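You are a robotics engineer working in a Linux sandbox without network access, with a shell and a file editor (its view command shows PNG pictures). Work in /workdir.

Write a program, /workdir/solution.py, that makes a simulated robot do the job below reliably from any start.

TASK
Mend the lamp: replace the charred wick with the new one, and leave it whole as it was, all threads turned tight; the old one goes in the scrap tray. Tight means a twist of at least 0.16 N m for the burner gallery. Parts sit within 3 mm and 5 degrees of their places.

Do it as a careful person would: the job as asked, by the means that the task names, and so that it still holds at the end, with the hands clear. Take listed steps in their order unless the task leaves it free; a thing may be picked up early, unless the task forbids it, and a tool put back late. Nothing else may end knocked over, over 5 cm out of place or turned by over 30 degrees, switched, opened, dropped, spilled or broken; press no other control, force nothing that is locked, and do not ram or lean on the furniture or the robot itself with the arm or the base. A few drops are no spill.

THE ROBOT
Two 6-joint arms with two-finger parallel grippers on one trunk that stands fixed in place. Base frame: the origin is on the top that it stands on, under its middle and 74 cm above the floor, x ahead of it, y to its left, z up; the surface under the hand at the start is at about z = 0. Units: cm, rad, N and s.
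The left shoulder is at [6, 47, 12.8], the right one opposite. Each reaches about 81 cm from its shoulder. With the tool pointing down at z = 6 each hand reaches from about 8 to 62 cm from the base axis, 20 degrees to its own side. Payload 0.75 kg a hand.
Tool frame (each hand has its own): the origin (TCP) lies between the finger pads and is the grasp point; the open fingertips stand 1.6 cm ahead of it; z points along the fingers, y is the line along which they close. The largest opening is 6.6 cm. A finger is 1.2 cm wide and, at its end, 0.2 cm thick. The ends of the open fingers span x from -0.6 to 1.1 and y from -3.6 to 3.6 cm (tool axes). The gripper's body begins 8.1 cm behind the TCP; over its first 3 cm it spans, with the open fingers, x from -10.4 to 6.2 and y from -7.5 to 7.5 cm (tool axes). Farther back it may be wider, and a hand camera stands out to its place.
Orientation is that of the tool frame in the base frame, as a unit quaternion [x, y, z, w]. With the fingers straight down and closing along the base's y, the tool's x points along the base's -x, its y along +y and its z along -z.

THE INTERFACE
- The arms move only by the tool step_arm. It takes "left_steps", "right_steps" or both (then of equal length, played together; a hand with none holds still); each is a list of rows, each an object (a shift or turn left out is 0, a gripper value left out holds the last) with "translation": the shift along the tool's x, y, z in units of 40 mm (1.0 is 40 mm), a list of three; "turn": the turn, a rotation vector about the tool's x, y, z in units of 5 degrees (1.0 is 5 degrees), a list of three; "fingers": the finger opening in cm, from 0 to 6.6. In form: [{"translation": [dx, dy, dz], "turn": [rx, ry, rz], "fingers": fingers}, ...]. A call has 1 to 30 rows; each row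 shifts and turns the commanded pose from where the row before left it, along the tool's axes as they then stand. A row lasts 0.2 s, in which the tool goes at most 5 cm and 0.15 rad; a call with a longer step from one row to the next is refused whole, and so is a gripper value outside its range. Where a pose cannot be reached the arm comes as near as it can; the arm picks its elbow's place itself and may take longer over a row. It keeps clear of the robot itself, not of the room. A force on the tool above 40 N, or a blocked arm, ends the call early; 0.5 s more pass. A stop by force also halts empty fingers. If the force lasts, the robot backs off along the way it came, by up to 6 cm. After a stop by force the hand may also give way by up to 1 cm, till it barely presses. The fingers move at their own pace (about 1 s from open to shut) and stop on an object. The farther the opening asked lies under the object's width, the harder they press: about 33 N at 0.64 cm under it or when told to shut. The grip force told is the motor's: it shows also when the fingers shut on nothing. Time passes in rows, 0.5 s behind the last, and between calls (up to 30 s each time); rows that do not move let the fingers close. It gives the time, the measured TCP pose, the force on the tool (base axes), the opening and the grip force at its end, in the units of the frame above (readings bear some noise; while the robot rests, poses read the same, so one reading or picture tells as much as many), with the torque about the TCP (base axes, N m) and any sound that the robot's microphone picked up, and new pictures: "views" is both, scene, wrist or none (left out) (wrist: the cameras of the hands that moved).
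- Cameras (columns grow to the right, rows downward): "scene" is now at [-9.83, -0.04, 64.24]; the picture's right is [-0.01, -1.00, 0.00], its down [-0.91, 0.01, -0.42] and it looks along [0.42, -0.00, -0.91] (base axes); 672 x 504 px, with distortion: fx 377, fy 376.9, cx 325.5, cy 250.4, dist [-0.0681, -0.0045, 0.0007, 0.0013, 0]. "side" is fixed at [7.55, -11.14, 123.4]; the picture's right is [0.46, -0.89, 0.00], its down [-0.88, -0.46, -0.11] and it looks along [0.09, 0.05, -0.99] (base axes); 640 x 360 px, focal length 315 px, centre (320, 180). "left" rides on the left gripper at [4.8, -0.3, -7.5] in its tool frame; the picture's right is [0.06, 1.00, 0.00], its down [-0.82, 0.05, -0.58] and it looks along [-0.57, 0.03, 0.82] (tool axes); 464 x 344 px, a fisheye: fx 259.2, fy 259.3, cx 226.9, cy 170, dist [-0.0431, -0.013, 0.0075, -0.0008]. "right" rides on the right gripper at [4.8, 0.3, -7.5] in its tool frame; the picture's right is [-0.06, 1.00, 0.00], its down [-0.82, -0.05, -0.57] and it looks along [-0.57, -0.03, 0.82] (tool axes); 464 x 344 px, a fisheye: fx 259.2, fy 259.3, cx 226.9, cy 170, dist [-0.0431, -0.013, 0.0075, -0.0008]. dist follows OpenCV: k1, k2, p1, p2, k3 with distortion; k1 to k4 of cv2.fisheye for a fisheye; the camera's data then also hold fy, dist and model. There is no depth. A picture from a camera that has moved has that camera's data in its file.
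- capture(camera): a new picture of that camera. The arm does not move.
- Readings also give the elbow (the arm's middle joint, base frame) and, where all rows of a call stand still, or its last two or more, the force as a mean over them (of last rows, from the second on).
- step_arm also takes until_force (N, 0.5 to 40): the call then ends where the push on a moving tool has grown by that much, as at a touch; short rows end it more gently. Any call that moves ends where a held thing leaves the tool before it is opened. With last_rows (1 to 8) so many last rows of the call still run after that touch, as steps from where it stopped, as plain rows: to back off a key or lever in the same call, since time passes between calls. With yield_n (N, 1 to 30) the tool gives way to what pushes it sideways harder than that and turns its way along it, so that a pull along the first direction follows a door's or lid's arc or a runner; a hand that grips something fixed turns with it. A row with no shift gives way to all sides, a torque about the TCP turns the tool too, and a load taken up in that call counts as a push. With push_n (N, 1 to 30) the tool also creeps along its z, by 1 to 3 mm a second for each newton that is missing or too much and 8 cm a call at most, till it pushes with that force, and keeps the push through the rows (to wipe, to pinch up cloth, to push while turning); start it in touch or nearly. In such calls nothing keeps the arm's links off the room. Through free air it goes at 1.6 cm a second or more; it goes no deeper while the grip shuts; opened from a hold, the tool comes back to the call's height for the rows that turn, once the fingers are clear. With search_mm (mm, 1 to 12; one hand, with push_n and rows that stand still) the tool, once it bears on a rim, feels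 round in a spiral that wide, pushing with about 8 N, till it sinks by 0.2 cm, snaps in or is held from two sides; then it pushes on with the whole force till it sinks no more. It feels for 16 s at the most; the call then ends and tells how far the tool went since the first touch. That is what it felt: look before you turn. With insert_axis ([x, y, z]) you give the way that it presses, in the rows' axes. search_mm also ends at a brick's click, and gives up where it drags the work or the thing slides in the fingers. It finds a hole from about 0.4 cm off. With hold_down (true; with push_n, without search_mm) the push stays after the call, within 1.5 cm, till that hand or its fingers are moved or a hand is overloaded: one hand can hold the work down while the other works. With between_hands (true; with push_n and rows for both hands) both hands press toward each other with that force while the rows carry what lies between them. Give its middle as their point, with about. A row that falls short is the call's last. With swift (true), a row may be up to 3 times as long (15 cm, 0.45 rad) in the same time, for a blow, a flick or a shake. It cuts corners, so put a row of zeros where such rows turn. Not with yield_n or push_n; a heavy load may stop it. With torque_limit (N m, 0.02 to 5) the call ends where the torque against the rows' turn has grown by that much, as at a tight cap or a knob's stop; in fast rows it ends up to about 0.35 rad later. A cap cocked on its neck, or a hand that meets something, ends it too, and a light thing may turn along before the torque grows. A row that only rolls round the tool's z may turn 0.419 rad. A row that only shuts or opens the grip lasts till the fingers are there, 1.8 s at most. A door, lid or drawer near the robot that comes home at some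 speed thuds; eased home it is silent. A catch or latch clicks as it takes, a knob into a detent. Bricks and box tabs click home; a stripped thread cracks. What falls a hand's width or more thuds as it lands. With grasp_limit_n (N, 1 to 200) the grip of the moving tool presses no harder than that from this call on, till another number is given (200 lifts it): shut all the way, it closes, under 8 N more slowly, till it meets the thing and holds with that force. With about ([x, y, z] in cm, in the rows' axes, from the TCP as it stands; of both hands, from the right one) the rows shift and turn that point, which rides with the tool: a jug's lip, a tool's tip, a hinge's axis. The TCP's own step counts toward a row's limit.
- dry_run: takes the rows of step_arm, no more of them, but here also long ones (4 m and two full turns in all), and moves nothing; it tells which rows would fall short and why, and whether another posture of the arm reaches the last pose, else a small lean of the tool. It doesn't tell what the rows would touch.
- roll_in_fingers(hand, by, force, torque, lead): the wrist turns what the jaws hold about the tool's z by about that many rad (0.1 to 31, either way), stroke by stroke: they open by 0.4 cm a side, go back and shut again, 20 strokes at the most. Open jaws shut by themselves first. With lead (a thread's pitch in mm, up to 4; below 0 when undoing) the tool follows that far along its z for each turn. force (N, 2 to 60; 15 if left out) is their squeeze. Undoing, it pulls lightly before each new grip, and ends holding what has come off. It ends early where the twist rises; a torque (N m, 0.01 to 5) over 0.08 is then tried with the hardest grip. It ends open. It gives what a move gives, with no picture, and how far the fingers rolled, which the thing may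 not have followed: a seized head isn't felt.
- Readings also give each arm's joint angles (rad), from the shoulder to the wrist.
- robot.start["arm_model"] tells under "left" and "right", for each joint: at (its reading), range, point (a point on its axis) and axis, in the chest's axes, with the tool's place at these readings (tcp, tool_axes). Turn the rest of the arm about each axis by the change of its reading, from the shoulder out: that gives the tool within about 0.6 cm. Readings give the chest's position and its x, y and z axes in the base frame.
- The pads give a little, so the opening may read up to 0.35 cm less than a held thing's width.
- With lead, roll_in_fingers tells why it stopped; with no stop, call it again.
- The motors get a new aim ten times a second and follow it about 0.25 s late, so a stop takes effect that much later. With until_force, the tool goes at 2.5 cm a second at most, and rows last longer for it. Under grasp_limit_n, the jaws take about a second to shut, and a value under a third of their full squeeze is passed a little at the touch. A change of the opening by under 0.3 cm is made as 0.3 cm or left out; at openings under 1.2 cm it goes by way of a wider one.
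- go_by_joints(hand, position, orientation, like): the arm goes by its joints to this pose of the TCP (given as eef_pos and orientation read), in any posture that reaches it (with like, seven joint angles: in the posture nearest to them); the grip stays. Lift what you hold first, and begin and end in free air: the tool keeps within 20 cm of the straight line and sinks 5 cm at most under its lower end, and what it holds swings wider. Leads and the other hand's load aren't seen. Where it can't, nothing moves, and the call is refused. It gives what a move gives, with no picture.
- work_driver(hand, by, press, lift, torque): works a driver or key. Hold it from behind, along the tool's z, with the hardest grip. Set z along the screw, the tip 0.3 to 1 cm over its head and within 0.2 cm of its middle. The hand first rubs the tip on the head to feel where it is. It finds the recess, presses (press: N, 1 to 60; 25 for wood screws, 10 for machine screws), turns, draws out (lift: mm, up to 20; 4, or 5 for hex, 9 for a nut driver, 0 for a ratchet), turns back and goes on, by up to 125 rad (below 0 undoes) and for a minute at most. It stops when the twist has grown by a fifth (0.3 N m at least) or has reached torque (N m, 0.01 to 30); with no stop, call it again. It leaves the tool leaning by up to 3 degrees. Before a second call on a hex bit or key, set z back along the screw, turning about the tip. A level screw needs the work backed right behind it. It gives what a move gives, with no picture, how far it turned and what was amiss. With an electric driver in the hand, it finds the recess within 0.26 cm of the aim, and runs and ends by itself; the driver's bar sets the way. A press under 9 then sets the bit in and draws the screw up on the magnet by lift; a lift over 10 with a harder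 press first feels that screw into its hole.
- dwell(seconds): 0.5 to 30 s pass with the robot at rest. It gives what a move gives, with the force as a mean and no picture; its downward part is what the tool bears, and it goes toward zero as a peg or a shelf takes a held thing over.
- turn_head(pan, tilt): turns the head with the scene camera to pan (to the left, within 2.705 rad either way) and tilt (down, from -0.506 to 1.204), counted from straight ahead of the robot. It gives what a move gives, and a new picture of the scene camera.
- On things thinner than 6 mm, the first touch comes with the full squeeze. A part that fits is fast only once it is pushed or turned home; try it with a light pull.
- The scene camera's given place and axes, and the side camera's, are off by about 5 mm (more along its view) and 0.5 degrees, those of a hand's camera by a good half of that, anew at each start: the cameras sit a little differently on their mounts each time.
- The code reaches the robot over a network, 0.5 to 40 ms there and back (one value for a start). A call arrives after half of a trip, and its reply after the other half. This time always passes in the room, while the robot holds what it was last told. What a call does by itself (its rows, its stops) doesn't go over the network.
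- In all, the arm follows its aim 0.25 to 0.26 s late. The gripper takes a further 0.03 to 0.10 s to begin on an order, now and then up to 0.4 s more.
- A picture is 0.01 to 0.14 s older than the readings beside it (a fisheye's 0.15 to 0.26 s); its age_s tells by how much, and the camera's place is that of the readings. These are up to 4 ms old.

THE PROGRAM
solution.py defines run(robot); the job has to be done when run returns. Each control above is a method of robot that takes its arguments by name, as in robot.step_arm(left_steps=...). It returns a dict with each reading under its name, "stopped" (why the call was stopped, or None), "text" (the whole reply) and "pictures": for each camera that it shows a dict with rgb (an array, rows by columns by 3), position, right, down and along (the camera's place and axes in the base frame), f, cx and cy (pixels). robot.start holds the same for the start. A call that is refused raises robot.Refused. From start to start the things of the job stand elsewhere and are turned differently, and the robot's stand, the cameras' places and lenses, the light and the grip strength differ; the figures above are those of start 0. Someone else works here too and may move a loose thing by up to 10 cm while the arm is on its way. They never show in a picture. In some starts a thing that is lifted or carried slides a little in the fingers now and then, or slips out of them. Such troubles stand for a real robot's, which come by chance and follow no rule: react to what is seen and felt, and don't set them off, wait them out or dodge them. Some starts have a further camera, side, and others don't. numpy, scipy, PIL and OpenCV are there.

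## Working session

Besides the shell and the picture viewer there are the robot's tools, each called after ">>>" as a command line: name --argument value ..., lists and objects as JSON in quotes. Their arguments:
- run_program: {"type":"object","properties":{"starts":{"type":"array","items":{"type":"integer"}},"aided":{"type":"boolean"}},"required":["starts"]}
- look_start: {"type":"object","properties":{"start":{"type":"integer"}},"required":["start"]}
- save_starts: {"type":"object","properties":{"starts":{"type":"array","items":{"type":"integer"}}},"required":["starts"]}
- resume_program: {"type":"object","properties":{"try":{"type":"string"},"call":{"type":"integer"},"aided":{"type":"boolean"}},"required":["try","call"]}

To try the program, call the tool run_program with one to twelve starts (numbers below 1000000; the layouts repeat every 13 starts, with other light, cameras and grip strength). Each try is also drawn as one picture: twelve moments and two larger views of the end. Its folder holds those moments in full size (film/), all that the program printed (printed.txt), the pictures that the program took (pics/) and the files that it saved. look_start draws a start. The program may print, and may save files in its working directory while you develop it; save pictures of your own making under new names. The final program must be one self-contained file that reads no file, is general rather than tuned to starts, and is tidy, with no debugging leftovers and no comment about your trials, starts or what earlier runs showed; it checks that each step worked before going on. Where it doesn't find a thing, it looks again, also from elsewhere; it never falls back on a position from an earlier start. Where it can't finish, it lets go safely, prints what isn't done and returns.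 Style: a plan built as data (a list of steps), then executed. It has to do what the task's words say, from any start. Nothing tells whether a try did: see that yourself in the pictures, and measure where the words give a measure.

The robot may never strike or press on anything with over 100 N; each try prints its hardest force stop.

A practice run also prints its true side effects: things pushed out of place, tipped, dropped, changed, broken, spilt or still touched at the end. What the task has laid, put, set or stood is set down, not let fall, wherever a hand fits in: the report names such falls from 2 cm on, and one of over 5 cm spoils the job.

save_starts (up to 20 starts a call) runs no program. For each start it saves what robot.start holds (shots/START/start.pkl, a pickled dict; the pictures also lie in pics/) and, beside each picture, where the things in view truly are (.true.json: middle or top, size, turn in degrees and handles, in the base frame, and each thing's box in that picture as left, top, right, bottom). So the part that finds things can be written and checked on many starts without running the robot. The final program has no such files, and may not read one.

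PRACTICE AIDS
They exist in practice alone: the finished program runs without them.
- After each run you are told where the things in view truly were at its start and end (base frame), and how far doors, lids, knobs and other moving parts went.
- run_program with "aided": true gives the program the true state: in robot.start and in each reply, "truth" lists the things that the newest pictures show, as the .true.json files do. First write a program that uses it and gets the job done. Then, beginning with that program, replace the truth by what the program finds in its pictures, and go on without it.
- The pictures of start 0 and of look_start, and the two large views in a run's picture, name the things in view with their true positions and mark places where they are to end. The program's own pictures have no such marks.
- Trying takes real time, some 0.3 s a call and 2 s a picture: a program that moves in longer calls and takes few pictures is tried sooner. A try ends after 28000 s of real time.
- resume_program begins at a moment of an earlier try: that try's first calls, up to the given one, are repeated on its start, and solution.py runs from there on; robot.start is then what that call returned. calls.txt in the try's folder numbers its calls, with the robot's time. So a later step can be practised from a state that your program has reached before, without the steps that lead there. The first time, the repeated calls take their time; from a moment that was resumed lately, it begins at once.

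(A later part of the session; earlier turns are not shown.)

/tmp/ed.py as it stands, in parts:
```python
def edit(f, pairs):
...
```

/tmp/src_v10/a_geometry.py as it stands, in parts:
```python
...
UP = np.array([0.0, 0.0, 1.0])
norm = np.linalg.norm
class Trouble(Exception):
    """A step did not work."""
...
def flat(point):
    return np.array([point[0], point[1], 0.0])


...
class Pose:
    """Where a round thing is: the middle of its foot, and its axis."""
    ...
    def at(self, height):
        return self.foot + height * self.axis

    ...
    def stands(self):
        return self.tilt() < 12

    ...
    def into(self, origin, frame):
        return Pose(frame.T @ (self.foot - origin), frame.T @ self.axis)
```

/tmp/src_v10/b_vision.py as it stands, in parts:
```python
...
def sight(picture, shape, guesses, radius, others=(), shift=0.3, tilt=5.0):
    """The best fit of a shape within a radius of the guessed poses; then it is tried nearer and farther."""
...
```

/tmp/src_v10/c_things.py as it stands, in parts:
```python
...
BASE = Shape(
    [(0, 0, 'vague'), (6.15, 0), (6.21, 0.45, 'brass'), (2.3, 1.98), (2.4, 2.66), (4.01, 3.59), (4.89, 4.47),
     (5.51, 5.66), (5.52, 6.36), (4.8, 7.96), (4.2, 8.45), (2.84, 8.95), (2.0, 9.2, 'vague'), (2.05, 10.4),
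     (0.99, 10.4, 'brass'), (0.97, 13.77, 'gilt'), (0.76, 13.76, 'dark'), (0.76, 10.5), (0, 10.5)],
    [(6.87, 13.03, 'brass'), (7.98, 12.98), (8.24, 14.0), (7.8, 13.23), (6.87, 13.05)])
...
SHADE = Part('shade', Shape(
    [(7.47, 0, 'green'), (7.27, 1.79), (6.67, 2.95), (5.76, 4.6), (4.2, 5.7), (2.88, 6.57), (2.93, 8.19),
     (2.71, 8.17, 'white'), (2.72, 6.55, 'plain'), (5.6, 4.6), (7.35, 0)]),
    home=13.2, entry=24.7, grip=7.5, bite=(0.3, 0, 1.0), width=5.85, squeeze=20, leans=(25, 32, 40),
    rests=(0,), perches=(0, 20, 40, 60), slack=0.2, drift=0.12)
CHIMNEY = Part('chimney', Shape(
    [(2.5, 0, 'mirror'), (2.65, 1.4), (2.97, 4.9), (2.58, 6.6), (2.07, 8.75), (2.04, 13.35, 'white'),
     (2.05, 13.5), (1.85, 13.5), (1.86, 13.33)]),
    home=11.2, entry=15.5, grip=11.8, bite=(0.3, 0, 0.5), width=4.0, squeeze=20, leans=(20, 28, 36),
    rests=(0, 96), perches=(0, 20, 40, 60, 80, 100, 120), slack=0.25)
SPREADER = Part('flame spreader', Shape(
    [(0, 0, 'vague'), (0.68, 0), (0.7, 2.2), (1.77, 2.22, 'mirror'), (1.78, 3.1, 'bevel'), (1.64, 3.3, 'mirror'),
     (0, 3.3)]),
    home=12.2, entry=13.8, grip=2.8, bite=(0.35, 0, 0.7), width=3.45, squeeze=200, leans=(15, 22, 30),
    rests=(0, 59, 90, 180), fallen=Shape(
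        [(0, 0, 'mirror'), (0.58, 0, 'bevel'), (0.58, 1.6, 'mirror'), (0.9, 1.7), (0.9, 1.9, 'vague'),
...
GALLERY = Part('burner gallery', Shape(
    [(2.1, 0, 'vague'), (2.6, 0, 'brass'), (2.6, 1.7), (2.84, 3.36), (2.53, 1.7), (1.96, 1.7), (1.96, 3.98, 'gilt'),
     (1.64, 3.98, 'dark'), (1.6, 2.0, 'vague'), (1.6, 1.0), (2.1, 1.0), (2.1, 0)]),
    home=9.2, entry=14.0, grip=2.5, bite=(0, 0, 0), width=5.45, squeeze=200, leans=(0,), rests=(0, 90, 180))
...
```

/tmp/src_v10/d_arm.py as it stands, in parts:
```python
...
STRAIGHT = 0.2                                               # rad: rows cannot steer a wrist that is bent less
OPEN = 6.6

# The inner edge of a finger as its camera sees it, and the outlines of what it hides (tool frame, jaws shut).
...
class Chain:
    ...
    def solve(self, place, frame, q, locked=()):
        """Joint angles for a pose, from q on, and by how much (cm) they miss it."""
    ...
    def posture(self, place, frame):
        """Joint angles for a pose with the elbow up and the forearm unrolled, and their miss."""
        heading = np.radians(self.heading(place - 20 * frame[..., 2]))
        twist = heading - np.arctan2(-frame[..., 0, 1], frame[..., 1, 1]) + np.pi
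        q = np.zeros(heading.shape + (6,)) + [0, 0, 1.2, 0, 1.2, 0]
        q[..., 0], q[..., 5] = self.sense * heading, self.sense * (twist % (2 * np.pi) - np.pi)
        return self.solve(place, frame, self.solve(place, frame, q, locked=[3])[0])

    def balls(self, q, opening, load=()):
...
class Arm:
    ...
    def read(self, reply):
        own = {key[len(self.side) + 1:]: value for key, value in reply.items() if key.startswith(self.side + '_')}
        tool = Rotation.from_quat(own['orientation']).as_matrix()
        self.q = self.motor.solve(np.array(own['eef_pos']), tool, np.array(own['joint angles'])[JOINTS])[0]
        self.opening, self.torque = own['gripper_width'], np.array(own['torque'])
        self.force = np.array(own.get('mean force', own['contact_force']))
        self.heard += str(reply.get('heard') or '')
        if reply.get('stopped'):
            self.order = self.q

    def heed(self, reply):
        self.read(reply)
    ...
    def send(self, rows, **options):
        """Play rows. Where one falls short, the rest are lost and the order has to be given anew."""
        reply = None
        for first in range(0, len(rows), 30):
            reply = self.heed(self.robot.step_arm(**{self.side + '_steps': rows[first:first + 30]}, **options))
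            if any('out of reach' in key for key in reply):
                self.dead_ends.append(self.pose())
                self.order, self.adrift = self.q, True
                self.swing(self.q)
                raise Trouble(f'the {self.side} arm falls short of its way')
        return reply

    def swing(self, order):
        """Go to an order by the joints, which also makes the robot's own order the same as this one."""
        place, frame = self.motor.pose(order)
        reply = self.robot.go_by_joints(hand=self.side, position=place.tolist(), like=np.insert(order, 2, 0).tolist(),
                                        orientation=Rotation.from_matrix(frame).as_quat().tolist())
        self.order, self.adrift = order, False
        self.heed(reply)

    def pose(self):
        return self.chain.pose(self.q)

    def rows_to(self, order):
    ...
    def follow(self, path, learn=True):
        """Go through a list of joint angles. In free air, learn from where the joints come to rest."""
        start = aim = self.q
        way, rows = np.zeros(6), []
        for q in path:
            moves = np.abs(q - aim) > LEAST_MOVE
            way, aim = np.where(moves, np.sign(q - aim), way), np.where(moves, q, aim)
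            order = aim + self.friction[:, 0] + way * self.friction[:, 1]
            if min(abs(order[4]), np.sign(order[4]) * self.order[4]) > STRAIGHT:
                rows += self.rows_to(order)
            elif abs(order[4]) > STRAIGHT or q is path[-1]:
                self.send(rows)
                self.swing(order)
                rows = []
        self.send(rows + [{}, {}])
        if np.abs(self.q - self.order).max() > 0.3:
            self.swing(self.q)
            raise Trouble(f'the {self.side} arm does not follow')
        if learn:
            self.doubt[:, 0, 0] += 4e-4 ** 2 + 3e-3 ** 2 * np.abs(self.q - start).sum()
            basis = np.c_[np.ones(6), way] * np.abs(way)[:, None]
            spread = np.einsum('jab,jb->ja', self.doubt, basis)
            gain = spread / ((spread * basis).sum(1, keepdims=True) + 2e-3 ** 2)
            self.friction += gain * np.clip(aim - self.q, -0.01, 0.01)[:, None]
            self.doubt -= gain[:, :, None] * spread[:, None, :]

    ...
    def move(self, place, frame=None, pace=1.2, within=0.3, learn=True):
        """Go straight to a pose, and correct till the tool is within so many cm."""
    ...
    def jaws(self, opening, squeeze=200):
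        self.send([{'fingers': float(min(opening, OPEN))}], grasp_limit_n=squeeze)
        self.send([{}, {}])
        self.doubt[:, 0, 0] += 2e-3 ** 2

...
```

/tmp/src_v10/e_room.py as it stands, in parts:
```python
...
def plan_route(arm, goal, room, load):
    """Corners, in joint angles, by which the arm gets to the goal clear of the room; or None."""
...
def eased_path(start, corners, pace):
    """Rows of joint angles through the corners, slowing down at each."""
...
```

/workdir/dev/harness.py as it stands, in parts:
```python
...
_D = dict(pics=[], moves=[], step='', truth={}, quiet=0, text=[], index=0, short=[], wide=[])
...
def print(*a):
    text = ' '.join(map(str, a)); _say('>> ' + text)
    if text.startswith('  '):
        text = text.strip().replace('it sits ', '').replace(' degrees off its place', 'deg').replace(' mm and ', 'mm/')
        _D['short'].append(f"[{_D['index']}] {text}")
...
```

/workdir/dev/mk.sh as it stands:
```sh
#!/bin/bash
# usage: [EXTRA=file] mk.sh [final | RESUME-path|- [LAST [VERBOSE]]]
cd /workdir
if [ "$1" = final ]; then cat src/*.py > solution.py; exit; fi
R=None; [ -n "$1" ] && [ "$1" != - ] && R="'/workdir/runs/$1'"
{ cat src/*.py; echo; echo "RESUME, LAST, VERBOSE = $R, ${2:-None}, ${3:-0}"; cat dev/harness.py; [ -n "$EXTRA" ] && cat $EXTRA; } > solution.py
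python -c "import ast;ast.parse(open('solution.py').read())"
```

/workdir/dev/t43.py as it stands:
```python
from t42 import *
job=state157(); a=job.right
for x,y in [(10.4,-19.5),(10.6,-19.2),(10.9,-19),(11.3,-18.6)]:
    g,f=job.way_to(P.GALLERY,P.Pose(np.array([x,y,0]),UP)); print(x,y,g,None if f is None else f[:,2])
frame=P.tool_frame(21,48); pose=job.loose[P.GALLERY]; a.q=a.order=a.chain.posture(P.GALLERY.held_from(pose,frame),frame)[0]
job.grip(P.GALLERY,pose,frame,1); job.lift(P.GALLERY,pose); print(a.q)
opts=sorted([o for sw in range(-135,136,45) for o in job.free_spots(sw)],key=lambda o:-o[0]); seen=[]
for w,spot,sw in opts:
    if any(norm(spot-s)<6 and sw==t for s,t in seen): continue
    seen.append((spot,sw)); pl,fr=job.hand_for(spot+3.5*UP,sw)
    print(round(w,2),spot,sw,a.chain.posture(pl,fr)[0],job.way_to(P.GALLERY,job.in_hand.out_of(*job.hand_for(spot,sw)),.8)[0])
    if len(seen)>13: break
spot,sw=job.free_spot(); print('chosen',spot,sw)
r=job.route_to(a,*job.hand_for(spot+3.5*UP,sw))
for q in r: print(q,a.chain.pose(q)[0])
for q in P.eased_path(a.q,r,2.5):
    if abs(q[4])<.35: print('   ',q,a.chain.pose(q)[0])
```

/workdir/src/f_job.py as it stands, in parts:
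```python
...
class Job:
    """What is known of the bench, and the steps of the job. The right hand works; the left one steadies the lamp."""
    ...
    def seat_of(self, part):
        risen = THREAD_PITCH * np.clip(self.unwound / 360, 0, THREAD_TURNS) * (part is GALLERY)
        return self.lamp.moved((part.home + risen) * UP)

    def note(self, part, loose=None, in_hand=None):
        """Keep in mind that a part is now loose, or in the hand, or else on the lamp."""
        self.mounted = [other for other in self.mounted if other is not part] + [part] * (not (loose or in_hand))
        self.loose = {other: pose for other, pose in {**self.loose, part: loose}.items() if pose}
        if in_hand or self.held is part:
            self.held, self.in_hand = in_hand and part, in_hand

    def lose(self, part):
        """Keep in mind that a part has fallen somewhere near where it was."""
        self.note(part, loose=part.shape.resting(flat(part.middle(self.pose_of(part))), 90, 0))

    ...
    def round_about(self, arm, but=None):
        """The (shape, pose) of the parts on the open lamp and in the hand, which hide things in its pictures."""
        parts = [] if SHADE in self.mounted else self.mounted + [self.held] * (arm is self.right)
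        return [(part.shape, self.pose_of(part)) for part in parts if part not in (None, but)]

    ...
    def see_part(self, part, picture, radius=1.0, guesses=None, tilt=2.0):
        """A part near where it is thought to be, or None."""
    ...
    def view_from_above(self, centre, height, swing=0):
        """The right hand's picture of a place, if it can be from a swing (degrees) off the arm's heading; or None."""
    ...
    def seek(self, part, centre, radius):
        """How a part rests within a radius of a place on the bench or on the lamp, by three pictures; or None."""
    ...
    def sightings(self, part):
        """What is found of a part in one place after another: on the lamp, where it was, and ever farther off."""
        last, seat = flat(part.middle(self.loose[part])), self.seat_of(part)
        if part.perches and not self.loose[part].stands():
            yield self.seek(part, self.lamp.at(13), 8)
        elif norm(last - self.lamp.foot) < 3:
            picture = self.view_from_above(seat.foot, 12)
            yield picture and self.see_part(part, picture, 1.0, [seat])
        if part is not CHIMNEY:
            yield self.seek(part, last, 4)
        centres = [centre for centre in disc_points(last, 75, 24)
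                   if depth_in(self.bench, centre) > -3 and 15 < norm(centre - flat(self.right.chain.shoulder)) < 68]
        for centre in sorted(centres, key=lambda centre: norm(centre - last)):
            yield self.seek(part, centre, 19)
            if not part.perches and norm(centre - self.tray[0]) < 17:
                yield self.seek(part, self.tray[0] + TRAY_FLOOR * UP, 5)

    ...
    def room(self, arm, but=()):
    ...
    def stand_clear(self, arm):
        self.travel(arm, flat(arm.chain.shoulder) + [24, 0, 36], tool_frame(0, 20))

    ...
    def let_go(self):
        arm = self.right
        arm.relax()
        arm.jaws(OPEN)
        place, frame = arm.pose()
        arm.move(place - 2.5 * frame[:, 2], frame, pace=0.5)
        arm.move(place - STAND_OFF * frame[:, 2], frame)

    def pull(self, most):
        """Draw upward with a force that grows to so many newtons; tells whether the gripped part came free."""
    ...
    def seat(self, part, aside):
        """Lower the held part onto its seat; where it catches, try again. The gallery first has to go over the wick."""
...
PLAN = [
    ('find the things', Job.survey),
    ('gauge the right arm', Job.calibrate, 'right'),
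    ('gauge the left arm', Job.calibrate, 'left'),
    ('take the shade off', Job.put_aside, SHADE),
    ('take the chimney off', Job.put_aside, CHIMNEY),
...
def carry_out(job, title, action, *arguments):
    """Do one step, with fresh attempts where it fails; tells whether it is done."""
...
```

```bash
cd /workdir/dev && python - <<'E'
from ed import edit
edit('d_arm.py',[("""        return self.solve(place, frame, self.solve(place, frame, q, locked=[3])[0])
""","""        q = self.solve(place, frame, self.solve(place, frame, q, locked=[3])[0])[0]
        flipped = q * [1, 1, 1, 1, -1, 1] - np.pi * np.sign(q) * np.abs(FOREARM_ROLL)
        return self.solve(place, frame, np.where(np.abs(q[..., 3:4]) > np.pi / 2, flipped, q))
"""),
("""OPEN = 6.6
""","""FOREARM_ROLL = np.array([0, 0, 0, 1, 0, -1])                 # leaves the tool as it is while the wrist is straight
OPEN = 6.6
"""),
("""        place, frame = self.motor.pose(order)
        reply = self.robot.go_by_joints(""","""        self.adrift, (place, frame) = True, self.motor.pose(order)
        reply = self.robot.go_by_joints("""),
("""                self.order, self.adrift = self.q, True
                self.swing(self.q)
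""","""                self.order = self.q
                self.swing(self.q)
"""),
("""    def pose(self):
        return self.chain.pose(self.q)
""","""    def cross(self, order):
        \"\"\"Swing to an order through the straight wrist, which the robot refuses while the forearm rolls much.\"\"\"
        roll = (order[3] - self.order[3]) / 2 * FOREARM_ROLL
        for stop in [self.order + roll, order - roll] * int(abs(roll[3]) > 0.12) + [order]:
            self.swing(stop)

    def pose(self):
        return self.chain.pose(self.q)
"""),
("""                self.send(rows)
                self.swing(order)
""","""                self.send(rows)
                self.cross(order)
""")])
edit('f_job.py',[("""        if part.perches and not self.loose[part].stands():
            yield self.seek(part, self.lamp.at(13), 8)
        elif norm(last - self.lamp.foot) < 3:
            picture = self.view_from_above(seat.foot, 12)
            yield picture and self.see_part(part, picture, 1.0, [seat])
""","""        may_perch = part.perches and not self.loose[part].stands()
        if may_perch or norm(last - self.lamp.foot) < 3:
            picture = self.view_from_above(seat.foot, 20 if part.perches else 12)
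            yield picture and self.see_part(part, picture, 1.0, [seat])
        if may_perch:
            yield self.seek(part, self.lamp.at(13), 8)
""")])
E
python t43.py | tail -22; cat x7.py x6.py | head -90
```

```text
10.4 -19.5 0 [-0. -0. -1.]
10.6 -19.2 1 [ 0.47  0.4  -0.79]
10.9 -19 1 [ 0.47  0.4  -0.79]
11.3 -18.6 1 [ 0.53  0.31 -0.79]
[ 1.97  0.02  2.5  -1.06  1.02  2.38]
3.06 [ -3.92 -19.75   0.  ] -45 [ 2.44 -0.09  2.59 -1.24  0.86  2.26] 0
3.06 [ -3.92 -19.75   0.  ] 45 [ 1.4  -0.09  2.59  1.24  0.86 -2.26] 0
3.01 [  2.21 -18.25   0.  ] -45 [ 2.22 -0.09  2.59 -1.24  0.86  2.26] 0
2.99 [  2.41 -19.74   0.  ] 45 [ 1.15 -0.13  2.63  1.22  0.88 -2.28] 0
2.88 [ -3.92 -19.75   0.  ] -90 [ 2.39  0.2   2.18 -0.75  1.32  2.45] 0
2.83 [  2.21 -18.25   0.  ] -90 [ 2.17  0.2   2.18 -0.75  1.32  2.45] 0
2.81 [ -3.72 -26.15   0.  ] -90 [ 2.58  0.07  2.37 -0.7   1.31  2.55] 0
2.75 [  2.01 -24.35   0.  ] -90 [ 2.32  0.07  2.37 -0.7   1.31  2.55] 0
2.7 [ -3.92 -19.75   0.  ] -135 [ 2.18  0.41  1.83 -0.38  1.66  2.73] 0
2.67 [ -3.38 -24.36   0.  ] 135 [ 1.67  0.3   2.02  0.36  1.6  -2.79] 0
2.67 [ -3.72 -26.15   0.  ] -135 [ 2.31  0.26  2.08 -0.35  1.58  2.8 ] 0
2.62 [  2.61 -21.22   0.  ] -135 [ 1.98  0.33  1.96 -0.37  1.62  2.77] 0
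2.3 [  8.53 -18.11   0.  ] -45 [ 2.   -0.09  2.59 -1.24  0.86  2.26] 1
2.3 [ -3.72 -26.15   0.  ] 90 [ 1.43  0.07  2.37  0.7   1.31 -2.55] 0
chosen [ -3.92 -19.75   0.  ] -45
[ 2.25 -0.11  2.55 -1.1   0.97  2.25] [  2.65 -19.35   7.  ]
[ 2.44 -0.09  2.59 -1.24  0.86  2.26] [ -3.92 -19.75   6.  ]
def extra(job):
    arm = job.left; ch = arm.motor; rng = np.random.default_rng(0); out = []
    for a in (job.left, job.right): a.swing(a.q); job.stand_clear(a)
    while len(out) < 400:
        foot = np.array([rng.uniform(13, 20), rng.uniform(-16, 4), 0]); swing = rng.uniform(-40, 40)
        azimuth = ch.heading(foot) + swing; frame = tool_frame(azimuth, HOLD_LEAN)
        place = foot + rng.uniform(-0.5, 1.0) * UP - HOLD_SHORT * level(azimuth) - frame @ FINGERTIP
        q, miss = ch.posture(place, frame); room = Room(); room.add_cylinders(ch.shoulder, ARM_STAND)
        gap = room.clearance(*ch.balls(q, OPEN), False)
        if miss > 0.1 or not -1 < gap < 7: continue
        up = ch.solve(place + [4, 6, 12], frame, q)[0]
        qs = np.vstack([np.linspace(arm.order, up, 14), np.linspace(up, q, 5)[1:]]); p, f = ch.pose(qs)
        shifts = np.einsum('nij,ni->nj', f[:-1], np.diff(p, axis=0)); turns = np.degrees(turn_of(np.swapaxes(f[:-1], 1, 2) @ f[1:]))
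        rep = job.robot.dry_run(left_steps=[{'translation': s.tolist(), 'turn': t.tolist()} for s, t in zip(shifts / 4, turns / 5)])
        out.append((q, gap, rep['text'], foot, swing))
    pickle.dump(out, open('dry.pkl', 'wb'))
def extra(job):
    for arm in (job.left, job.right):
        arm.dead_ends, arm.adrift = [], False
        arm.read(job.robot.start)
    for arm in (job.left, job.right): arm.swing(arm.q)
    job.steadied = None
    job.loose = {SHADE: Pose(np.array([38.9, -1, 0.]), UP), CHIMNEY: Pose(np.array([-3.6, -30.3, 0]), UP), OLD_WICK: job.loose[OLD_WICK],
                 SPREADER: SPREADER.shape.resting(np.array([24., -31.5, 0]), 90, 0)}
    if NARROW: WIDE_STAND[:] = ARM_STAND
    for index, step in list(enumerate(PLAN))[13:]:
        _D['step'], _D['index'] = step[0], index
        if not carry_out(job, *step): print('  NOT DONE'); break
NARROW = False
```

```bash
cd /workdir && cat > dev/x10.py <<'E'
_DROPS = {'shade': [2.0], 'chimney': [1.5, 3.5]}
_lift0 = Job.lift
def _lift_dropping(self, part, pose, most=32):
    arm = self.right
    if part in self.mounted and _DROPS.get(part.name) and self.pull(most):
        h = _DROPS[part.name].pop(0); place, frame = arm.pose(); self.note(part, in_hand=pose.into(place, frame))
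        arm.move(place + h * UP, frame, pace=0.5, within=0.2)
        arm.jaws(OPEN); arm.opening_was = arm.opening; self.gripped = 9
        raise Trouble(f'TEST: let the {part.name} go {h} cm up')
    return _lift0(self, part, pose, most)
Job.lift = _lift_dropping
_recover0 = Job.recover
def _recover_test(self):
    if self.gripped == 9:
        self.lose(self.held); self.gripped = 0; self.let_go()
    _recover0(self)
Job.recover = _recover_test
E
EXTRA=dev/x10.py dev/mk.sh - 5
```

```text
(no output)
```

>>> run_program --starts '[158,155,153,150]' --aided true

```text
start 158: the program ran to its end; ended at 343 s after 183 calls; force stops 0; side effects: none; picture: runs/079_start158/film.png
truly, at the start (base frame, cm): lamp base middle [18.0, -8.8, 7.0], turned -88.0 degrees; new wick middle [4.2, -13.9, 1.8], turned -99.0 degrees; lamp chimney middle [18.0, -8.8, 17.9], turned -88.0 degrees; lamp shade middle [18.0, -8.8, 17.3], turned -88.0 degrees; flame spreader middle [18.0, -8.8, 13.9], turned -88.0 degrees; scrap top [14.4, -28.4, 0.4], turned -76.0 degrees; leaflet middle [50.6, -39.8, 13.3], turned -91.0 degrees; scrap tray middle [14.4, -28.4, 1.1], turned -76.0 degrees
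truly, at the end (base frame, cm): lamp base middle [18.0, -8.8, 7.0], turned -88.0 degrees; new wick middle [4.2, -13.9, 1.8], turned -99.0 degrees; lamp chimney middle [34.8, -18.9, 6.8], turned -119.0 degrees; lamp shade middle [42.8, -7.7, 4.1], turned -114.0 degrees; burner gallery middle [18.0, -8.8, 11.2], turned -88.0 degrees; flame spreader middle [18.0, -8.8, 13.9], turned -88.0 degrees; charred wick middle [18.0, -8.8, 12.2], turned -88.0 degrees; scrap top [14.4, -28.4, 0.4], turned -76.0 degrees; scrap tray middle [14.4, -28.4, 1.1], turned -76.0 degrees; leaflet middle [50.6, -39.8, 13.3], turned -91.0 degrees; wooden holder middle [13.6, 5.5, 0.8], turned -102.0 degrees
[3] TEST: let the shade go 2.0 cm up | [4] TEST: let the chimney go 1.5 cm up | [4] TEST: let the chimney go 3.5 cm up
ALL DONE 183 calls 343.4 s, cpu 41

start 155: the program ran to its end; ended at 358 s after 184 calls; force stops 0; side effects: none; picture: runs/079_start155/film.png
truly, at the start (base frame, cm): lamp base middle [18.4, 1.1, 7.0], turned -67.0 degrees; new wick middle [0.6, -18.5, 1.8], turned -81.0 degrees; lamp chimney middle [18.4, 1.1, 17.9], turned -67.0 degrees; lamp shade middle [18.4, 1.1, 17.3], turned -67.0 degrees; burner gallery middle [18.4, 1.1, 11.2], turned -67.0 degrees; flame spreader middle [18.4, 1.1, 13.9], turned -67.0 degrees; scrap top [15.1, -20.6, 0.4], turned -64.0 degrees; leaflet middle [37.5, -37.7, 13.3], turned -97.0 degrees; scrap tray middle [15.1, -20.6, 1.1], turned -64.0 degrees
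truly, at the end (base frame, cm): lamp base middle [18.4, 1.1, 7.0], turned -67.0 degrees; new wick middle [0.6, -18.5, 1.8], turned -81.0 degrees; lamp chimney middle [34.1, -7.1, 6.8], turned -81.0 degrees; lamp shade middle [45.5, -0.7, 4.1], turned -93.0 degrees; burner gallery middle [18.4, 1.1, 11.2], turned -67.0 degrees; flame spreader middle [18.4, 1.1, 13.9], turned -67.0 degrees; charred wick middle [18.4, 1.1, 12.2], turned -67.0 degrees; scrap top [15.1, -20.6, 0.4], turned -64.0 degrees; scrap tray middle [15.1, -20.6, 1.1], turned -64.0 degrees; leaflet middle [37.5, -37.7, 13.3], turned -97.0 degrees
[3] TEST: let the shade go 2.0 cm up | [4] TEST: let the chimney go 1.5 cm up | [4] TEST: let the chimney go 3.5 cm up
ALL DONE 184 calls 357.6 s, cpu 40

start 153: the program ran to its end; ended at 358 s after 189 calls; force stops 0; side effects: none; picture: runs/079_start153/film.png
truly, at the start (base frame, cm): lamp base middle [14.4, -5.5, 7.0], turned -89.0 degrees; new wick middle [-7.4, -9.3, 1.8], turned -106.0 degrees; lamp chimney middle [14.4, -5.5, 17.9], turned -89.0 degrees; lamp shade middle [14.4, -5.5, 17.3], turned -89.0 degrees; burner gallery middle [14.4, -5.5, 11.2], turned -89.0 degrees; flame spreader middle [14.4, -5.5, 13.9], turned -89.0 degrees; scrap top [10.9, -26.6, 0.4], turned -98.0 degrees; leaflet middle [37.4, -34.9, 13.3], turned -94.0 degrees; scrap tray middle [10.9, -26.6, 1.1], turned -98.0 degrees
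truly, at the end (base frame, cm): lamp base middle [14.4, -5.5, 7.0], turned -89.0 degrees; new wick middle [-7.4, -9.3, 1.8], turned -106.0 degrees; lamp chimney middle [-8.0, -28.4, 6.8], turned -39.0 degrees; lamp shade middle [34.6, 1.1, 4.1], turned -108.0 degrees; burner gallery middle [14.4, -5.5, 11.2], turned -89.0 degrees; flame spreader middle [14.4, -5.5, 13.9], turned -89.0 degrees; charred wick middle [14.4, -5.5, 12.2], turned -89.0 degrees; scrap top [10.9, -26.6, 0.4], turned -98.0 degrees; scrap tray middle [10.9, -26.6, 1.1], turned -98.0 degrees; leaflet middle [37.4, -34.9, 13.3], turned -94.0 degrees
[3] TEST: let the shade go 2.0 cm up | [4] TEST: let the chimney go 1.5 cm up | [4] TEST: let the chimney go 3.5 cm up
ALL DONE 189 calls 358.2 s, cpu 40

start 150: the program ran to its end; ended at 346 s after 185 calls; force stops 0; side effects: none; picture: runs/079_start150/film.png
truly, at the start (base frame, cm): lamp base middle [16.2, -9.6, 7.0], turned -75.0 degrees; new wick middle [-3.7, -19.5, 1.8], turned -102.0 degrees; lamp chimney middle [16.2, -9.6, 17.9], turned -75.0 degrees; lamp shade middle [16.2, -9.6, 17.3], turned -75.0 degrees; burner gallery middle [16.2, -9.6, 11.2], turned -75.0 degrees; flame spreader middle [16.2, -9.6, 13.9], turned -75.0 degrees; scrap top [12.9, -30.7, 0.4], turned -102.0 degrees; leaflet middle [47.0, -36.1, 13.3], turned -81.0 degrees; scrap tray middle [12.9, -30.7, 1.1], turned -102.0 degrees
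truly, at the end (base frame, cm): lamp base middle [16.2, -9.6, 7.0], turned -75.0 degrees; new wick middle [-3.7, -19.5, 1.8], turned -102.0 degrees; lamp chimney middle [30.0, -41.1, 6.8], turned -132.0 degrees; lamp shade middle [36.1, -3.2, 4.1], turned -93.0 degrees; burner gallery middle [16.2, -9.6, 11.2], turned -75.0 degrees; flame spreader middle [16.2, -9.6, 13.9], turned -75.0 degrees; charred wick middle [16.2, -9.6, 12.2], turned -75.0 degrees; scrap top [12.9, -30.7, 0.4], turned -102.0 degrees; leaflet middle [47.0, -36.1, 13.3], turned -81.0 degrees; scrap tray middle [12.9, -30.7, 1.1], turned -102.0 degrees
[3] TEST: let the shade go 2.0 cm up | [4] TEST: let the chimney go 1.5 cm up | [4] TEST: let the chimney go 3.5 cm up
ALL DONE 185 calls 346.2 s, cpu 39
```

```bash
cd /workdir && for s in 158 155 153 150; do grep -A14 "TEST" runs/079_start$s/detail.txt | grep "sight1.0" | cut -c1-190 | head -5; done; grep -n "def stands" -A3 src/a_geometry.py src/b_vision.py | head; cat > dev/x11.py <<'E'
def extra(job):
    for index, step in list(enumerate(PLAN))[:5]:
        _D['step'], _D['index'] = step[0], index
        carry_out(job, *step)
        for part in {3: [SHADE], 4: [SHADE, CHIMNEY]}.get(index, []):
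            seat = job.seat_of(part); picture = job.view_from_above(seat.foot, 20)
            others = job.round_about(job.right, part) + [(BASE, job.lamp)]
            s = sight(picture, part.shape, [seat], 1.0, others, 0.7, 2.0)
            print(f'  absent {part.name}: share {s.share:.2f} n {s.count}')
E
EXTRA=dev/x11.py dev/mk.sh - 5
```

```text
     sight1.0 #14 shade: at [17.67 -8.95 17.27] moved [0.15 0.07 0.05] tilt [-0.04  0.13] n=130 share=0.94 | err [-0.43 -0.35 -0.03] true tilt 0
     sight1.0 #15 shade: at [17.52 -8.87 17.26] moved [0.06 0.12 0.03] tilt [ 0.07 -0.01] n=197 share=0.78 | err [-0.58 -0.27 -0.04] true tilt 0
     sight1.0 #22 chimney: at [17.56 -9.29 17.96] moved [ 0.09 -0.25  0.06] tilt [-0.02  0.48] n=126 share=0.86 | err [-0.44 -0.49  0.06] true tilt 0
     sight1.0 #23 chimney: at [17.5  -9.1  17.84] moved [ 0.01 -0.06 -0.06] tilt [0.09 0.  ] n=173 share=0.97 | err [-0.5  -0.3  -0.06] true tilt 0
     sight1.0 #25 chimney: at [17.54 -9.07 17.84] moved [ 0.05 -0.04 -0.06] tilt [-0.15 -0.22] n=123 share=0.95 | err [-0.46 -0.27 -0.06] true tilt 0
     sight1.0 #13 shade: at [18.2  1.  17.3] moved [-0.04  0.12  0.06] tilt [-0.13  0.2 ] n=136 share=0.93 | err [-0.2 -0.3  0. ] true tilt 0
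     sight1.0 #14 shade: at [18.22  1.11 17.3 ] moved [0.03 0.13 0.06] tilt [-0.08  0.05] n=189 share=0.74 | err [-0.18 -0.19 -0.  ] true tilt 0
     sight1.0 #21 chimney: at [18.22  0.91 17.85] moved [-0.03  0.04 -0.11] tilt [-0.14 -0.58] n=127 share=0.95 | err [-0.18 -0.19 -0.05] true tilt 0
     sight1.0 #22 chimney: at [18.2   0.85 17.94] moved [-0.07  0.02 -0.05] tilt [-0.19 -0.2 ] n=173 share=0.98 | err [-0.2  -0.25  0.04] true tilt 0
     sight1.0 #24 chimney: at [18.27  0.78 17.93] moved [ 0.   -0.05 -0.06] tilt [ 0.   -0.13] n=129 share=0.96 | err [-0.23 -0.32  0.03] true tilt 0
     sight1.0 #13 shade: at [14.08 -5.35 17.32] moved [0.05 0.08 0.07] tilt [-0.21  0.23] n=128 share=0.91 | err [-0.42 -0.05  0.02] true tilt 0
     sight1.0 #14 shade: at [14.08 -5.22 17.28] moved [0.03 0.12 0.06] tilt [ 0.04 -0.01] n=193 share=0.78 | err [-0.42  0.08 -0.02] true tilt 0
     sight1.0 #21 chimney: at [14.04 -5.47 17.91] moved [-0.01 -0.05 -0.06] tilt [ 0.08 -0.02] n=126 share=0.98 | err [-0.46  0.03  0.01] true tilt 0
     sight1.0 #22 chimney: at [14.06 -5.42 17.89] moved [ 0.05  0.06 -0.07] tilt [-0.05 -0.14] n=168 share=0.96 | err [-0.44  0.08 -0.01] true tilt 0
     sight1.0 #24 chimney: at [14.   -5.53 17.93] moved [-0.   -0.05 -0.03] tilt [-0.14  0.01] n=125 share=0.98 | err [-0.4  -0.03  0.03] true tilt 0
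     sight1.0 #13 shade: at [15.58 -9.21 17.28] moved [ 0.22 -0.02  0.07] tilt [-0.03  0.17] n=118 share=0.86 | err [-0.72  0.29 -0.02] true tilt 0
     sight1.0 #14 shade: at [15.46 -9.12 17.22] moved [0.07 0.03 0.06] tilt [-0.06 -0.14] n=202 share=0.79 | err [-0.84  0.38 -0.08] true tilt 0
     sight1.0 #21 chimney: at [15.4  -9.16 17.83] moved [-0.03 -0.02 -0.04] tilt [ 0.08 -0.21] n=126 share=0.98 | err [-0.8   0.34 -0.07] true tilt 0
     sight1.0 #22 chimney: at [15.39 -9.15 17.84] moved [-0.02  0.02 -0.02] tilt [-0.07 -0.26] n=170 share=0.98 | err [-0.81  0.35 -0.06] true tilt 0
     sight1.0 #24 chimney: at [15.46 -9.26 17.85] moved [ 0.05 -0.09 -0.01] tilt [-0.02  0.  ] n=127 share=0.98 | err [-0.74  0.34 -0.05] true tilt 0
src/a_geometry.py:102:    def stands(self):
src/a_geometry.py-103-        return self.tilt() < 12
src/a_geometry.py-104-
src/a_geometry.py-105-    def moved(self, shift):
```

>>> run_program --starts '[158,155,153,147]' --aided true

```text
start 158: the program ran to its end; ended at 265 s after 123 calls; force stops 0; side effects: none; picture: runs/080_start158/film.png
truly, at the start (base frame, cm): lamp base middle [18.0, -8.8, 7.0], turned -88.0 degrees; new wick middle [4.2, -13.9, 1.8], turned -99.0 degrees; lamp chimney middle [18.0, -8.8, 17.9], turned -88.0 degrees; lamp shade middle [18.0, -8.8, 17.3], turned -88.0 degrees; flame spreader middle [18.0, -8.8, 13.9], turned -88.0 degrees; scrap top [14.4, -28.4, 0.4], turned -76.0 degrees; leaflet middle [50.6, -39.8, 13.3], turned -91.0 degrees; scrap tray middle [14.4, -28.4, 1.1], turned -76.0 degrees
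truly, at the end (base frame, cm): lamp base middle [18.0, -8.8, 7.0], turned -88.0 degrees; new wick middle [4.2, -13.9, 1.8], turned -99.0 degrees; lamp chimney middle [34.7, -18.9, 6.8], turned -118.0 degrees; lamp shade middle [42.8, -7.6, 4.1], turned -114.0 degrees; burner gallery middle [18.0, -8.8, 11.2], turned -88.0 degrees; flame spreader middle [18.0, -8.8, 13.9], turned -88.0 degrees; charred wick middle [18.0, -8.8, 12.2], turned -88.0 degrees; scrap top [14.4, -28.4, 0.4], turned -76.0 degrees; scrap tray middle [14.4, -28.4, 1.1], turned -76.0 degrees; wooden holder middle [13.6, 5.5, 0.8], turned -102.0 degrees
[3] absent shade: share 0.39 n 42 | [4] absent shade: share 0.23 n 35 | [4] absent chimney: share 0.29 n 44
ALL DONE 123 calls 264.6 s, cpu 34

start 155: the program ran to its end; ended at 276 s after 126 calls; force stops 0; side effects: none; picture: runs/080_start155/film.png
truly, at the start (base frame, cm): lamp base middle [18.4, 1.1, 7.0], turned -67.0 degrees; new wick middle [0.6, -18.5, 1.8], turned -81.0 degrees; lamp chimney middle [18.4, 1.1, 17.9], turned -67.0 degrees; lamp shade middle [18.4, 1.1, 17.3], turned -67.0 degrees; burner gallery middle [18.4, 1.1, 11.2], turned -67.0 degrees; flame spreader middle [18.4, 1.1, 13.9], turned -67.0 degrees; scrap top [15.1, -20.6, 0.4], turned -64.0 degrees; leaflet middle [37.5, -37.7, 13.3], turned -97.0 degrees; scrap tray middle [15.1, -20.6, 1.1], turned -64.0 degrees
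truly, at the end (base frame, cm): lamp base middle [18.4, 1.1, 7.0], turned -67.0 degrees; new wick middle [0.6, -18.5, 1.8], turned -81.0 degrees; lamp chimney middle [34.2, -7.1, 6.8], turned -87.0 degrees; lamp shade middle [45.5, -0.8, 4.1], turned -93.0 degrees; burner gallery middle [18.4, 1.1, 11.2], turned -67.0 degrees; flame spreader middle [18.4, 1.1, 13.9], turned -67.0 degrees; charred wick middle [18.4, 1.1, 12.2], turned -67.0 degrees; scrap top [15.1, -20.6, 0.4], turned -64.0 degrees; scrap tray middle [15.1, -20.6, 1.1], turned -64.0 degrees; leaflet middle [37.5, -37.7, 13.3], turned -97.0 degrees
[3] absent shade: share 0.31 n 41 | [4] absent shade: share 0.17 n 35 | [4] absent chimney: share 0.21 n 32
ALL DONE 126 calls 276.3 s, cpu 32

start 153: the program ran to its end; ended at 266 s after 119 calls; force stops 0; side effects: none; picture: runs/080_start153/film.png
truly, at the start (base frame, cm): lamp base middle [14.4, -5.5, 7.0], turned -89.0 degrees; new wick middle [-7.4, -9.3, 1.8], turned -106.0 degrees; lamp chimney middle [14.4, -5.5, 17.9], turned -89.0 degrees; lamp shade middle [14.4, -5.5, 17.3], turned -89.0 degrees; burner gallery middle [14.4, -5.5, 11.2], turned -89.0 degrees; flame spreader middle [14.4, -5.5, 13.9], turned -89.0 degrees; scrap top [10.9, -26.6, 0.4], turned -98.0 degrees; leaflet middle [37.4, -34.9, 13.3], turned -94.0 degrees; scrap tray middle [10.9, -26.6, 1.1], turned -98.0 degrees
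truly, at the end (base frame, cm): lamp base middle [14.4, -5.5, 7.0], turned -89.0 degrees; new wick middle [-7.4, -9.3, 1.8], turned -106.0 degrees; lamp chimney middle [-8.2, -28.2, 6.8], turned -40.0 degrees; lamp shade middle [34.6, 1.2, 4.1], turned -108.0 degrees; burner gallery middle [14.4, -5.5, 11.2], turned -89.0 degrees; flame spreader middle [14.4, -5.5, 13.9], turned -89.0 degrees; charred wick middle [14.4, -5.5, 12.2], turned -89.0 degrees; scrap top [10.9, -26.6, 0.4], turned -98.0 degrees; scrap tray middle [10.9, -26.6, 1.1], turned -98.0 degrees; leaflet middle [37.4, -34.9, 13.3], turned -94.0 degrees
[3] absent shade: share 0.32 n 43 | [4] absent shade: share 0.20 n 39 | [4] absent chimney: share 0.33 n 49
ALL DONE 119 calls 266.1 s, cpu 32

start 147: the program ran to its end; ended at 277 s after 127 calls; force stops 0; side effects: none; picture: runs/080_start147/film.png
truly, at the start (base frame, cm): lamp base middle [17.7, 0.9, 7.0], turned -81.0 degrees; new wick middle [2.1, -14.4, 1.8], turned -80.0 degrees; lamp chimney middle [17.7, 0.9, 17.9], turned -81.0 degrees; lamp shade middle [17.7, 0.9, 17.3], turned -81.0 degrees; burner gallery middle [17.7, 0.9, 11.2], turned -81.0 degrees; flame spreader middle [17.7, 0.9, 13.9], turned -81.0 degrees; scrap top [21.6, -20.9, 0.4], turned -111.0 degrees; scrap tray middle [21.6, -20.9, 1.1], turned -111.0 degrees; wooden holder middle [15.3, 20.1, 0.8], turned -70.0 degrees; leaflet middle [43.4, -36.0, 13.3], turned -90.0 degrees
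truly, at the end (base frame, cm): lamp base middle [17.7, 0.9, 7.0], turned -81.0 degrees; new wick middle [2.1, -14.4, 1.8], turned -80.0 degrees; lamp chimney middle [35.8, -4.7, 6.8], turned -103.0 degrees; lamp shade middle [47.3, 1.9, 4.1], turned -107.0 degrees; burner gallery middle [17.7, 0.9, 11.2], turned -81.0 degrees; flame spreader middle [17.7, 0.9, 13.9], turned -81.0 degrees; charred wick middle [17.7, 0.9, 12.2], turned -81.0 degrees; scrap top [21.6, -20.9, 0.4], turned -111.0 degrees; scrap tray middle [21.6, -20.9, 1.1], turned -111.0 degrees; wooden holder middle [15.3, 20.1, 0.8], turned -70.0 degrees
[3] absent shade: share 0.28 n 28 | [4] absent shade: share 0.27 n 55 | [4] absent chimney: share 0.42 n 57
ALL DONE 127 calls 277.3 s, cpu 33
```

```bash
cd /workdir && cat > dev/x12.py <<'E'
def extra(job):
    for arm in (job.left, job.right): arm.read(job.robot.start)
    for arm in (job.left, job.right): arm.swing(arm.q)
    job.steadied = (job.lamp.foot, None); off = job.lamp.foot - [17.1, -6.8, 0]
    Z = lambda x, y: Pose(np.array([x, y, 0.]) + off, UP)
    job.loose.update({SHADE: Z(34.9, 5.2), CHIMNEY: Z(45.4, 1.6), SPREADER: Z(31.6, -39.4), GALLERY: Pose(flat(job.right.pose()[0]), UP)})
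    for index, step in list(enumerate(PLAN))[11:13]:
        _D['step'], _D['index'] = step[0], index
        if not carry_out(job, *step): print('  NOT DONE'); break
    # crossings with a roll, at the place where they were refused
    arm = job.right; job.stand_clear(arm); base = np.array([2.08, -0.2, 2.35, 0.31, 0.25, 0.87])
    arm.follow(eased_path(arm.q, plan_route(arm, base, job.room(arm), ()), 2.5)); row = ''
    for roll in (-1.2, -0.6, -0.3, 0.3, 0.6, 1.2):
        q = base + roll * FOREARM_ROLL; q[4] = -0.25
        try: arm.cross(q); row += ' o' if np.abs(arm.q - q).max() < .1 else ' X'; arm.cross(base); row += 'o'
        except Exception: row += ' -'
    print('  cross', row)
E
EXTRA=dev/x12.py dev/mk.sh 075_start157/state_11.pkl
```

```text
(no output)
```

>>> resume_program --try "runs/074_start157" --call 395 --aided true

```text
start 157: the program ran to its end; ended at 1397 s after 383 calls; force stops 0; side effects: ol font is still touched; picture: runs/081_start157/film.png
truly, at the start (base frame, cm): lamp base middle [17.1, -6.9, 7.0], turned -99.0 degrees; new wick middle [-2.1, -18.0, 1.8], turned -76.0 degrees; lamp chimney middle [17.1, -6.9, 17.9], turned -99.0 degrees; lamp shade middle [17.1, -6.9, 17.3], turned -99.0 degrees; flame spreader middle [17.1, -6.9, 13.9], turned -99.0 degrees; scrap top [21.6, -27.3, 0.4], turned -114.0 degrees; leaflet middle [45.0, -33.7, 13.3], turned -78.0 degrees; scrap tray middle [21.6, -27.3, 1.1], turned -114.0 degrees
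truly, at the end (base frame, cm): lamp base middle [17.1, -6.8, 7.0], turned -99.0 degrees; new wick middle [17.2, -6.8, 12.2], turned -107.0 degrees; lamp chimney middle [45.4, 1.6, 6.8], turned -123.0 degrees; lamp shade middle [34.9, 5.2, 4.1], turned -112.0 degrees; burner gallery middle [17.1, -6.8, 11.2], turned -124.0 degrees; flame spreader middle [31.6, -39.4, 1.7], turned -158.0 degrees; charred wick middle [21.8, -27.1, 2.2], turned -122.0 degrees; scrap top [21.6, -27.3, 0.4], turned -114.0 degrees; scrap tray middle [21.6, -27.3, 1.1], turned -114.0 degrees; wooden holder middle [-4.5, 21.2, 0.8], turned -98.0 degrees; leaflet middle [45.0, -33.7, 13.3], turned -78.0 degrees
[11] 0.5mm/0.7deg | [12] the twist is 0.31 N m; 0.2mm/0.3deg | [12] cross  oo oo oo oo oo oo
ALL DONE 779 calls 1397.3 s, cpu 25
```

```bash
cd /workdir && dev/mk.sh final && awk 'length>120' solution.py | wc -l && wc -l solution.py && cp solution.py /tmp/solution_v12.py && rm -rf /tmp/src_v12 && cp -r src /tmp/src_v12 && python -m py_compile solution.py && head -60 solution.py && grep -n "detail\|RESUME\|VERBOSE" solution.py | head
```

```text
0
1892 solution.py
import copy
from dataclasses import dataclass

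import cv2
import numpy as np
from scipy.sparse import csr_matrix
from scipy.sparse.csgraph import dijkstra
from scipy.spatial import ConvexHull
from scipy.spatial.distance import cdist
from scipy.spatial.transform import Rotation

UP = np.array([0.0, 0.0, 1.0])
norm = np.linalg.norm


class Trouble(Exception):
    """A step did not work."""


# ---------------------------------------------------------------- geometry

def turn_by(vector):
    return Rotation.from_rotvec(vector).as_matrix()


def turn_of(matrix):
    return Rotation.from_matrix(matrix).as_rotvec()


def turn_onto(a, b):
    """The least rotation that takes the unit vector a to b."""
    c = np.cross(a, b)
    return turn_by(c * np.arctan2(norm(c), a @ b) / max(norm(c), 1e-12))


def degrees_between(a, b):
    return np.degrees(np.arctan2(norm(np.cross(a, b)), a @ b))


def level(azimuth):
    """The level unit vector at an azimuth in degrees."""
    return np.stack([np.cos(np.radians(azimuth)), np.sin(np.radians(azimuth)), np.zeros(np.shape(azimuth))], -1)


def flat(point):
    return np.array([point[0], point[1], 0.0])


def tool_frame(azimuth, lean, roll=0.0):
    """Fingers that lean from straight down toward an azimuth and roll about themselves (degrees)."""
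    angles = np.stack(np.broadcast_arrays(azimuth, 180 - lean, roll), -1)
    return Rotation.from_euler('ZYZ', angles, degrees=True).as_matrix()


def frame_along(axis):
    x = np.cross([0, 1, 0] if abs(axis[1]) < 0.9 else [1, 0, 0], axis)
    x /= norm(x)
    return np.c_[x, np.cross(axis, x), axis]
```

```bash
cd /workdir/dev && timeout 400 python mock.py q 24 0 1 2 3 4 5 6 7 8 9 10 12 2>&1 | tail -30
```

```text
START 24 lamp [ 16.65 -13.15] [0.2 0.1] wick [ 0.4 -0.2] tray [ 0.6 -0.1] holder [ 2.96 18.5 ] leaflet [array([ 34.4 , -37.45,   0.  ]), np.float64(-93.7)]
   ok 977 s
START 0 lamp [17.03 -1.  ] [-0.8  0.2] wick [-0.5  0.1] tray [-0.5 -0.1] holder [14.12 20.18] leaflet [array([ 28.5 , -37.45,   0.  ]), np.float64(-100.5)]
   ok 987 s
START 1 lamp [16.42 -6.58] [-0.7  0.3] wick [-0.4  0.2] tray [-0.   0.1] holder [-4.95 21.64] leaflet [array([ 35.7, -36.3,   0. ]), -78]
   ok 974 s
START 2 lamp [18.02 -8.44] [0.  0.4] wick [0.1 0.6] tray [-0.4  0.4] holder [13.63  5.79] leaflet [array([ 40.6, -39.1,   0. ]), -93]
   ok 961 s
START 3 lamp [19.72 -1.  ] [ 0.6 -0.3] wick [ 0.7 -0.3] tray [0.7 0.2] holder [ 0.5 -0.7] leaflet [array([ 30.8, -39.8,   0. ]), -87]
   ok 994 s
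START 4 lamp [17.52  0.47] [-0.2 -0.4] wick [ 0.2 -0.6] tray [ 0.4 -0.3] holder [ 0.2 -0.3] leaflet [array([ 33.6, -37. ,   0. ]), -90]
   ok 1013 s
START 5 lamp [16.05  2.98] [ 0.1 -0.3] wick [ 0.2 -0.4] tray [ 0.3 -0.5] holder [ 0.4 -0.1] leaflet [array([ 30.1, -34.9,   0. ]), -102]
   ok 994 s
START 6 lamp [15.61 -2.97] [-0.6 -0.1] wick [-0.4 -0.1] tray [ 0.1 -0.2] holder [-0.1  0.3] leaflet [array([ 31.5, -41.9,   0. ]), -72]
   ok 986 s
START 7 lamp [15.6  -9.95] [-0.6 -0.4] wick [-0.3 -0.4] tray [-0.1 -0.1] holder [ 1.32 15.33] leaflet [array([ 37.5 , -38.25,   0.  ]), np.float64(-80.2)]
   ok 977 s
START 8 lamp [16.96  2.61] [-0.4  0.1] wick [-0.5  0.4] tray [-0.6  0.1] holder [-0.3  0.5] leaflet [array([ 30.8, -34.9,   0. ]), -96]
   ok 1014 s
START 9 lamp [18.77  0.03] [0.1 0.7] wick [0.3 0.7] tray [0.3 0.5] holder [ 1.95 12.69] leaflet [array([ 31.5, -39.8,   0. ]), -81]
   ok 996 s
START 10 lamp [14.79 -5.03] [0.4 0.5] wick [0.5 0.3] tray [0.7 0.2] holder [-8.5  12.15] leaflet [array([ 28.7, -35.6,   0. ]), -93]
   ok 984 s
START 12 lamp [18.52  0.67] [ 0.1 -0.4] wick [ 0.5 -0.4] tray [ 0.9 -0.6] holder [-2.61 25.79] leaflet [array([ 28.7, -38.4,   0. ]), -96]
   ok 991 s
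```

```bash
cd /workdir && cmp solution.py /tmp/solution_v12.py && echo same; ls runs | tail -3
```

```text
same
080_start155
080_start158
081_start157
```

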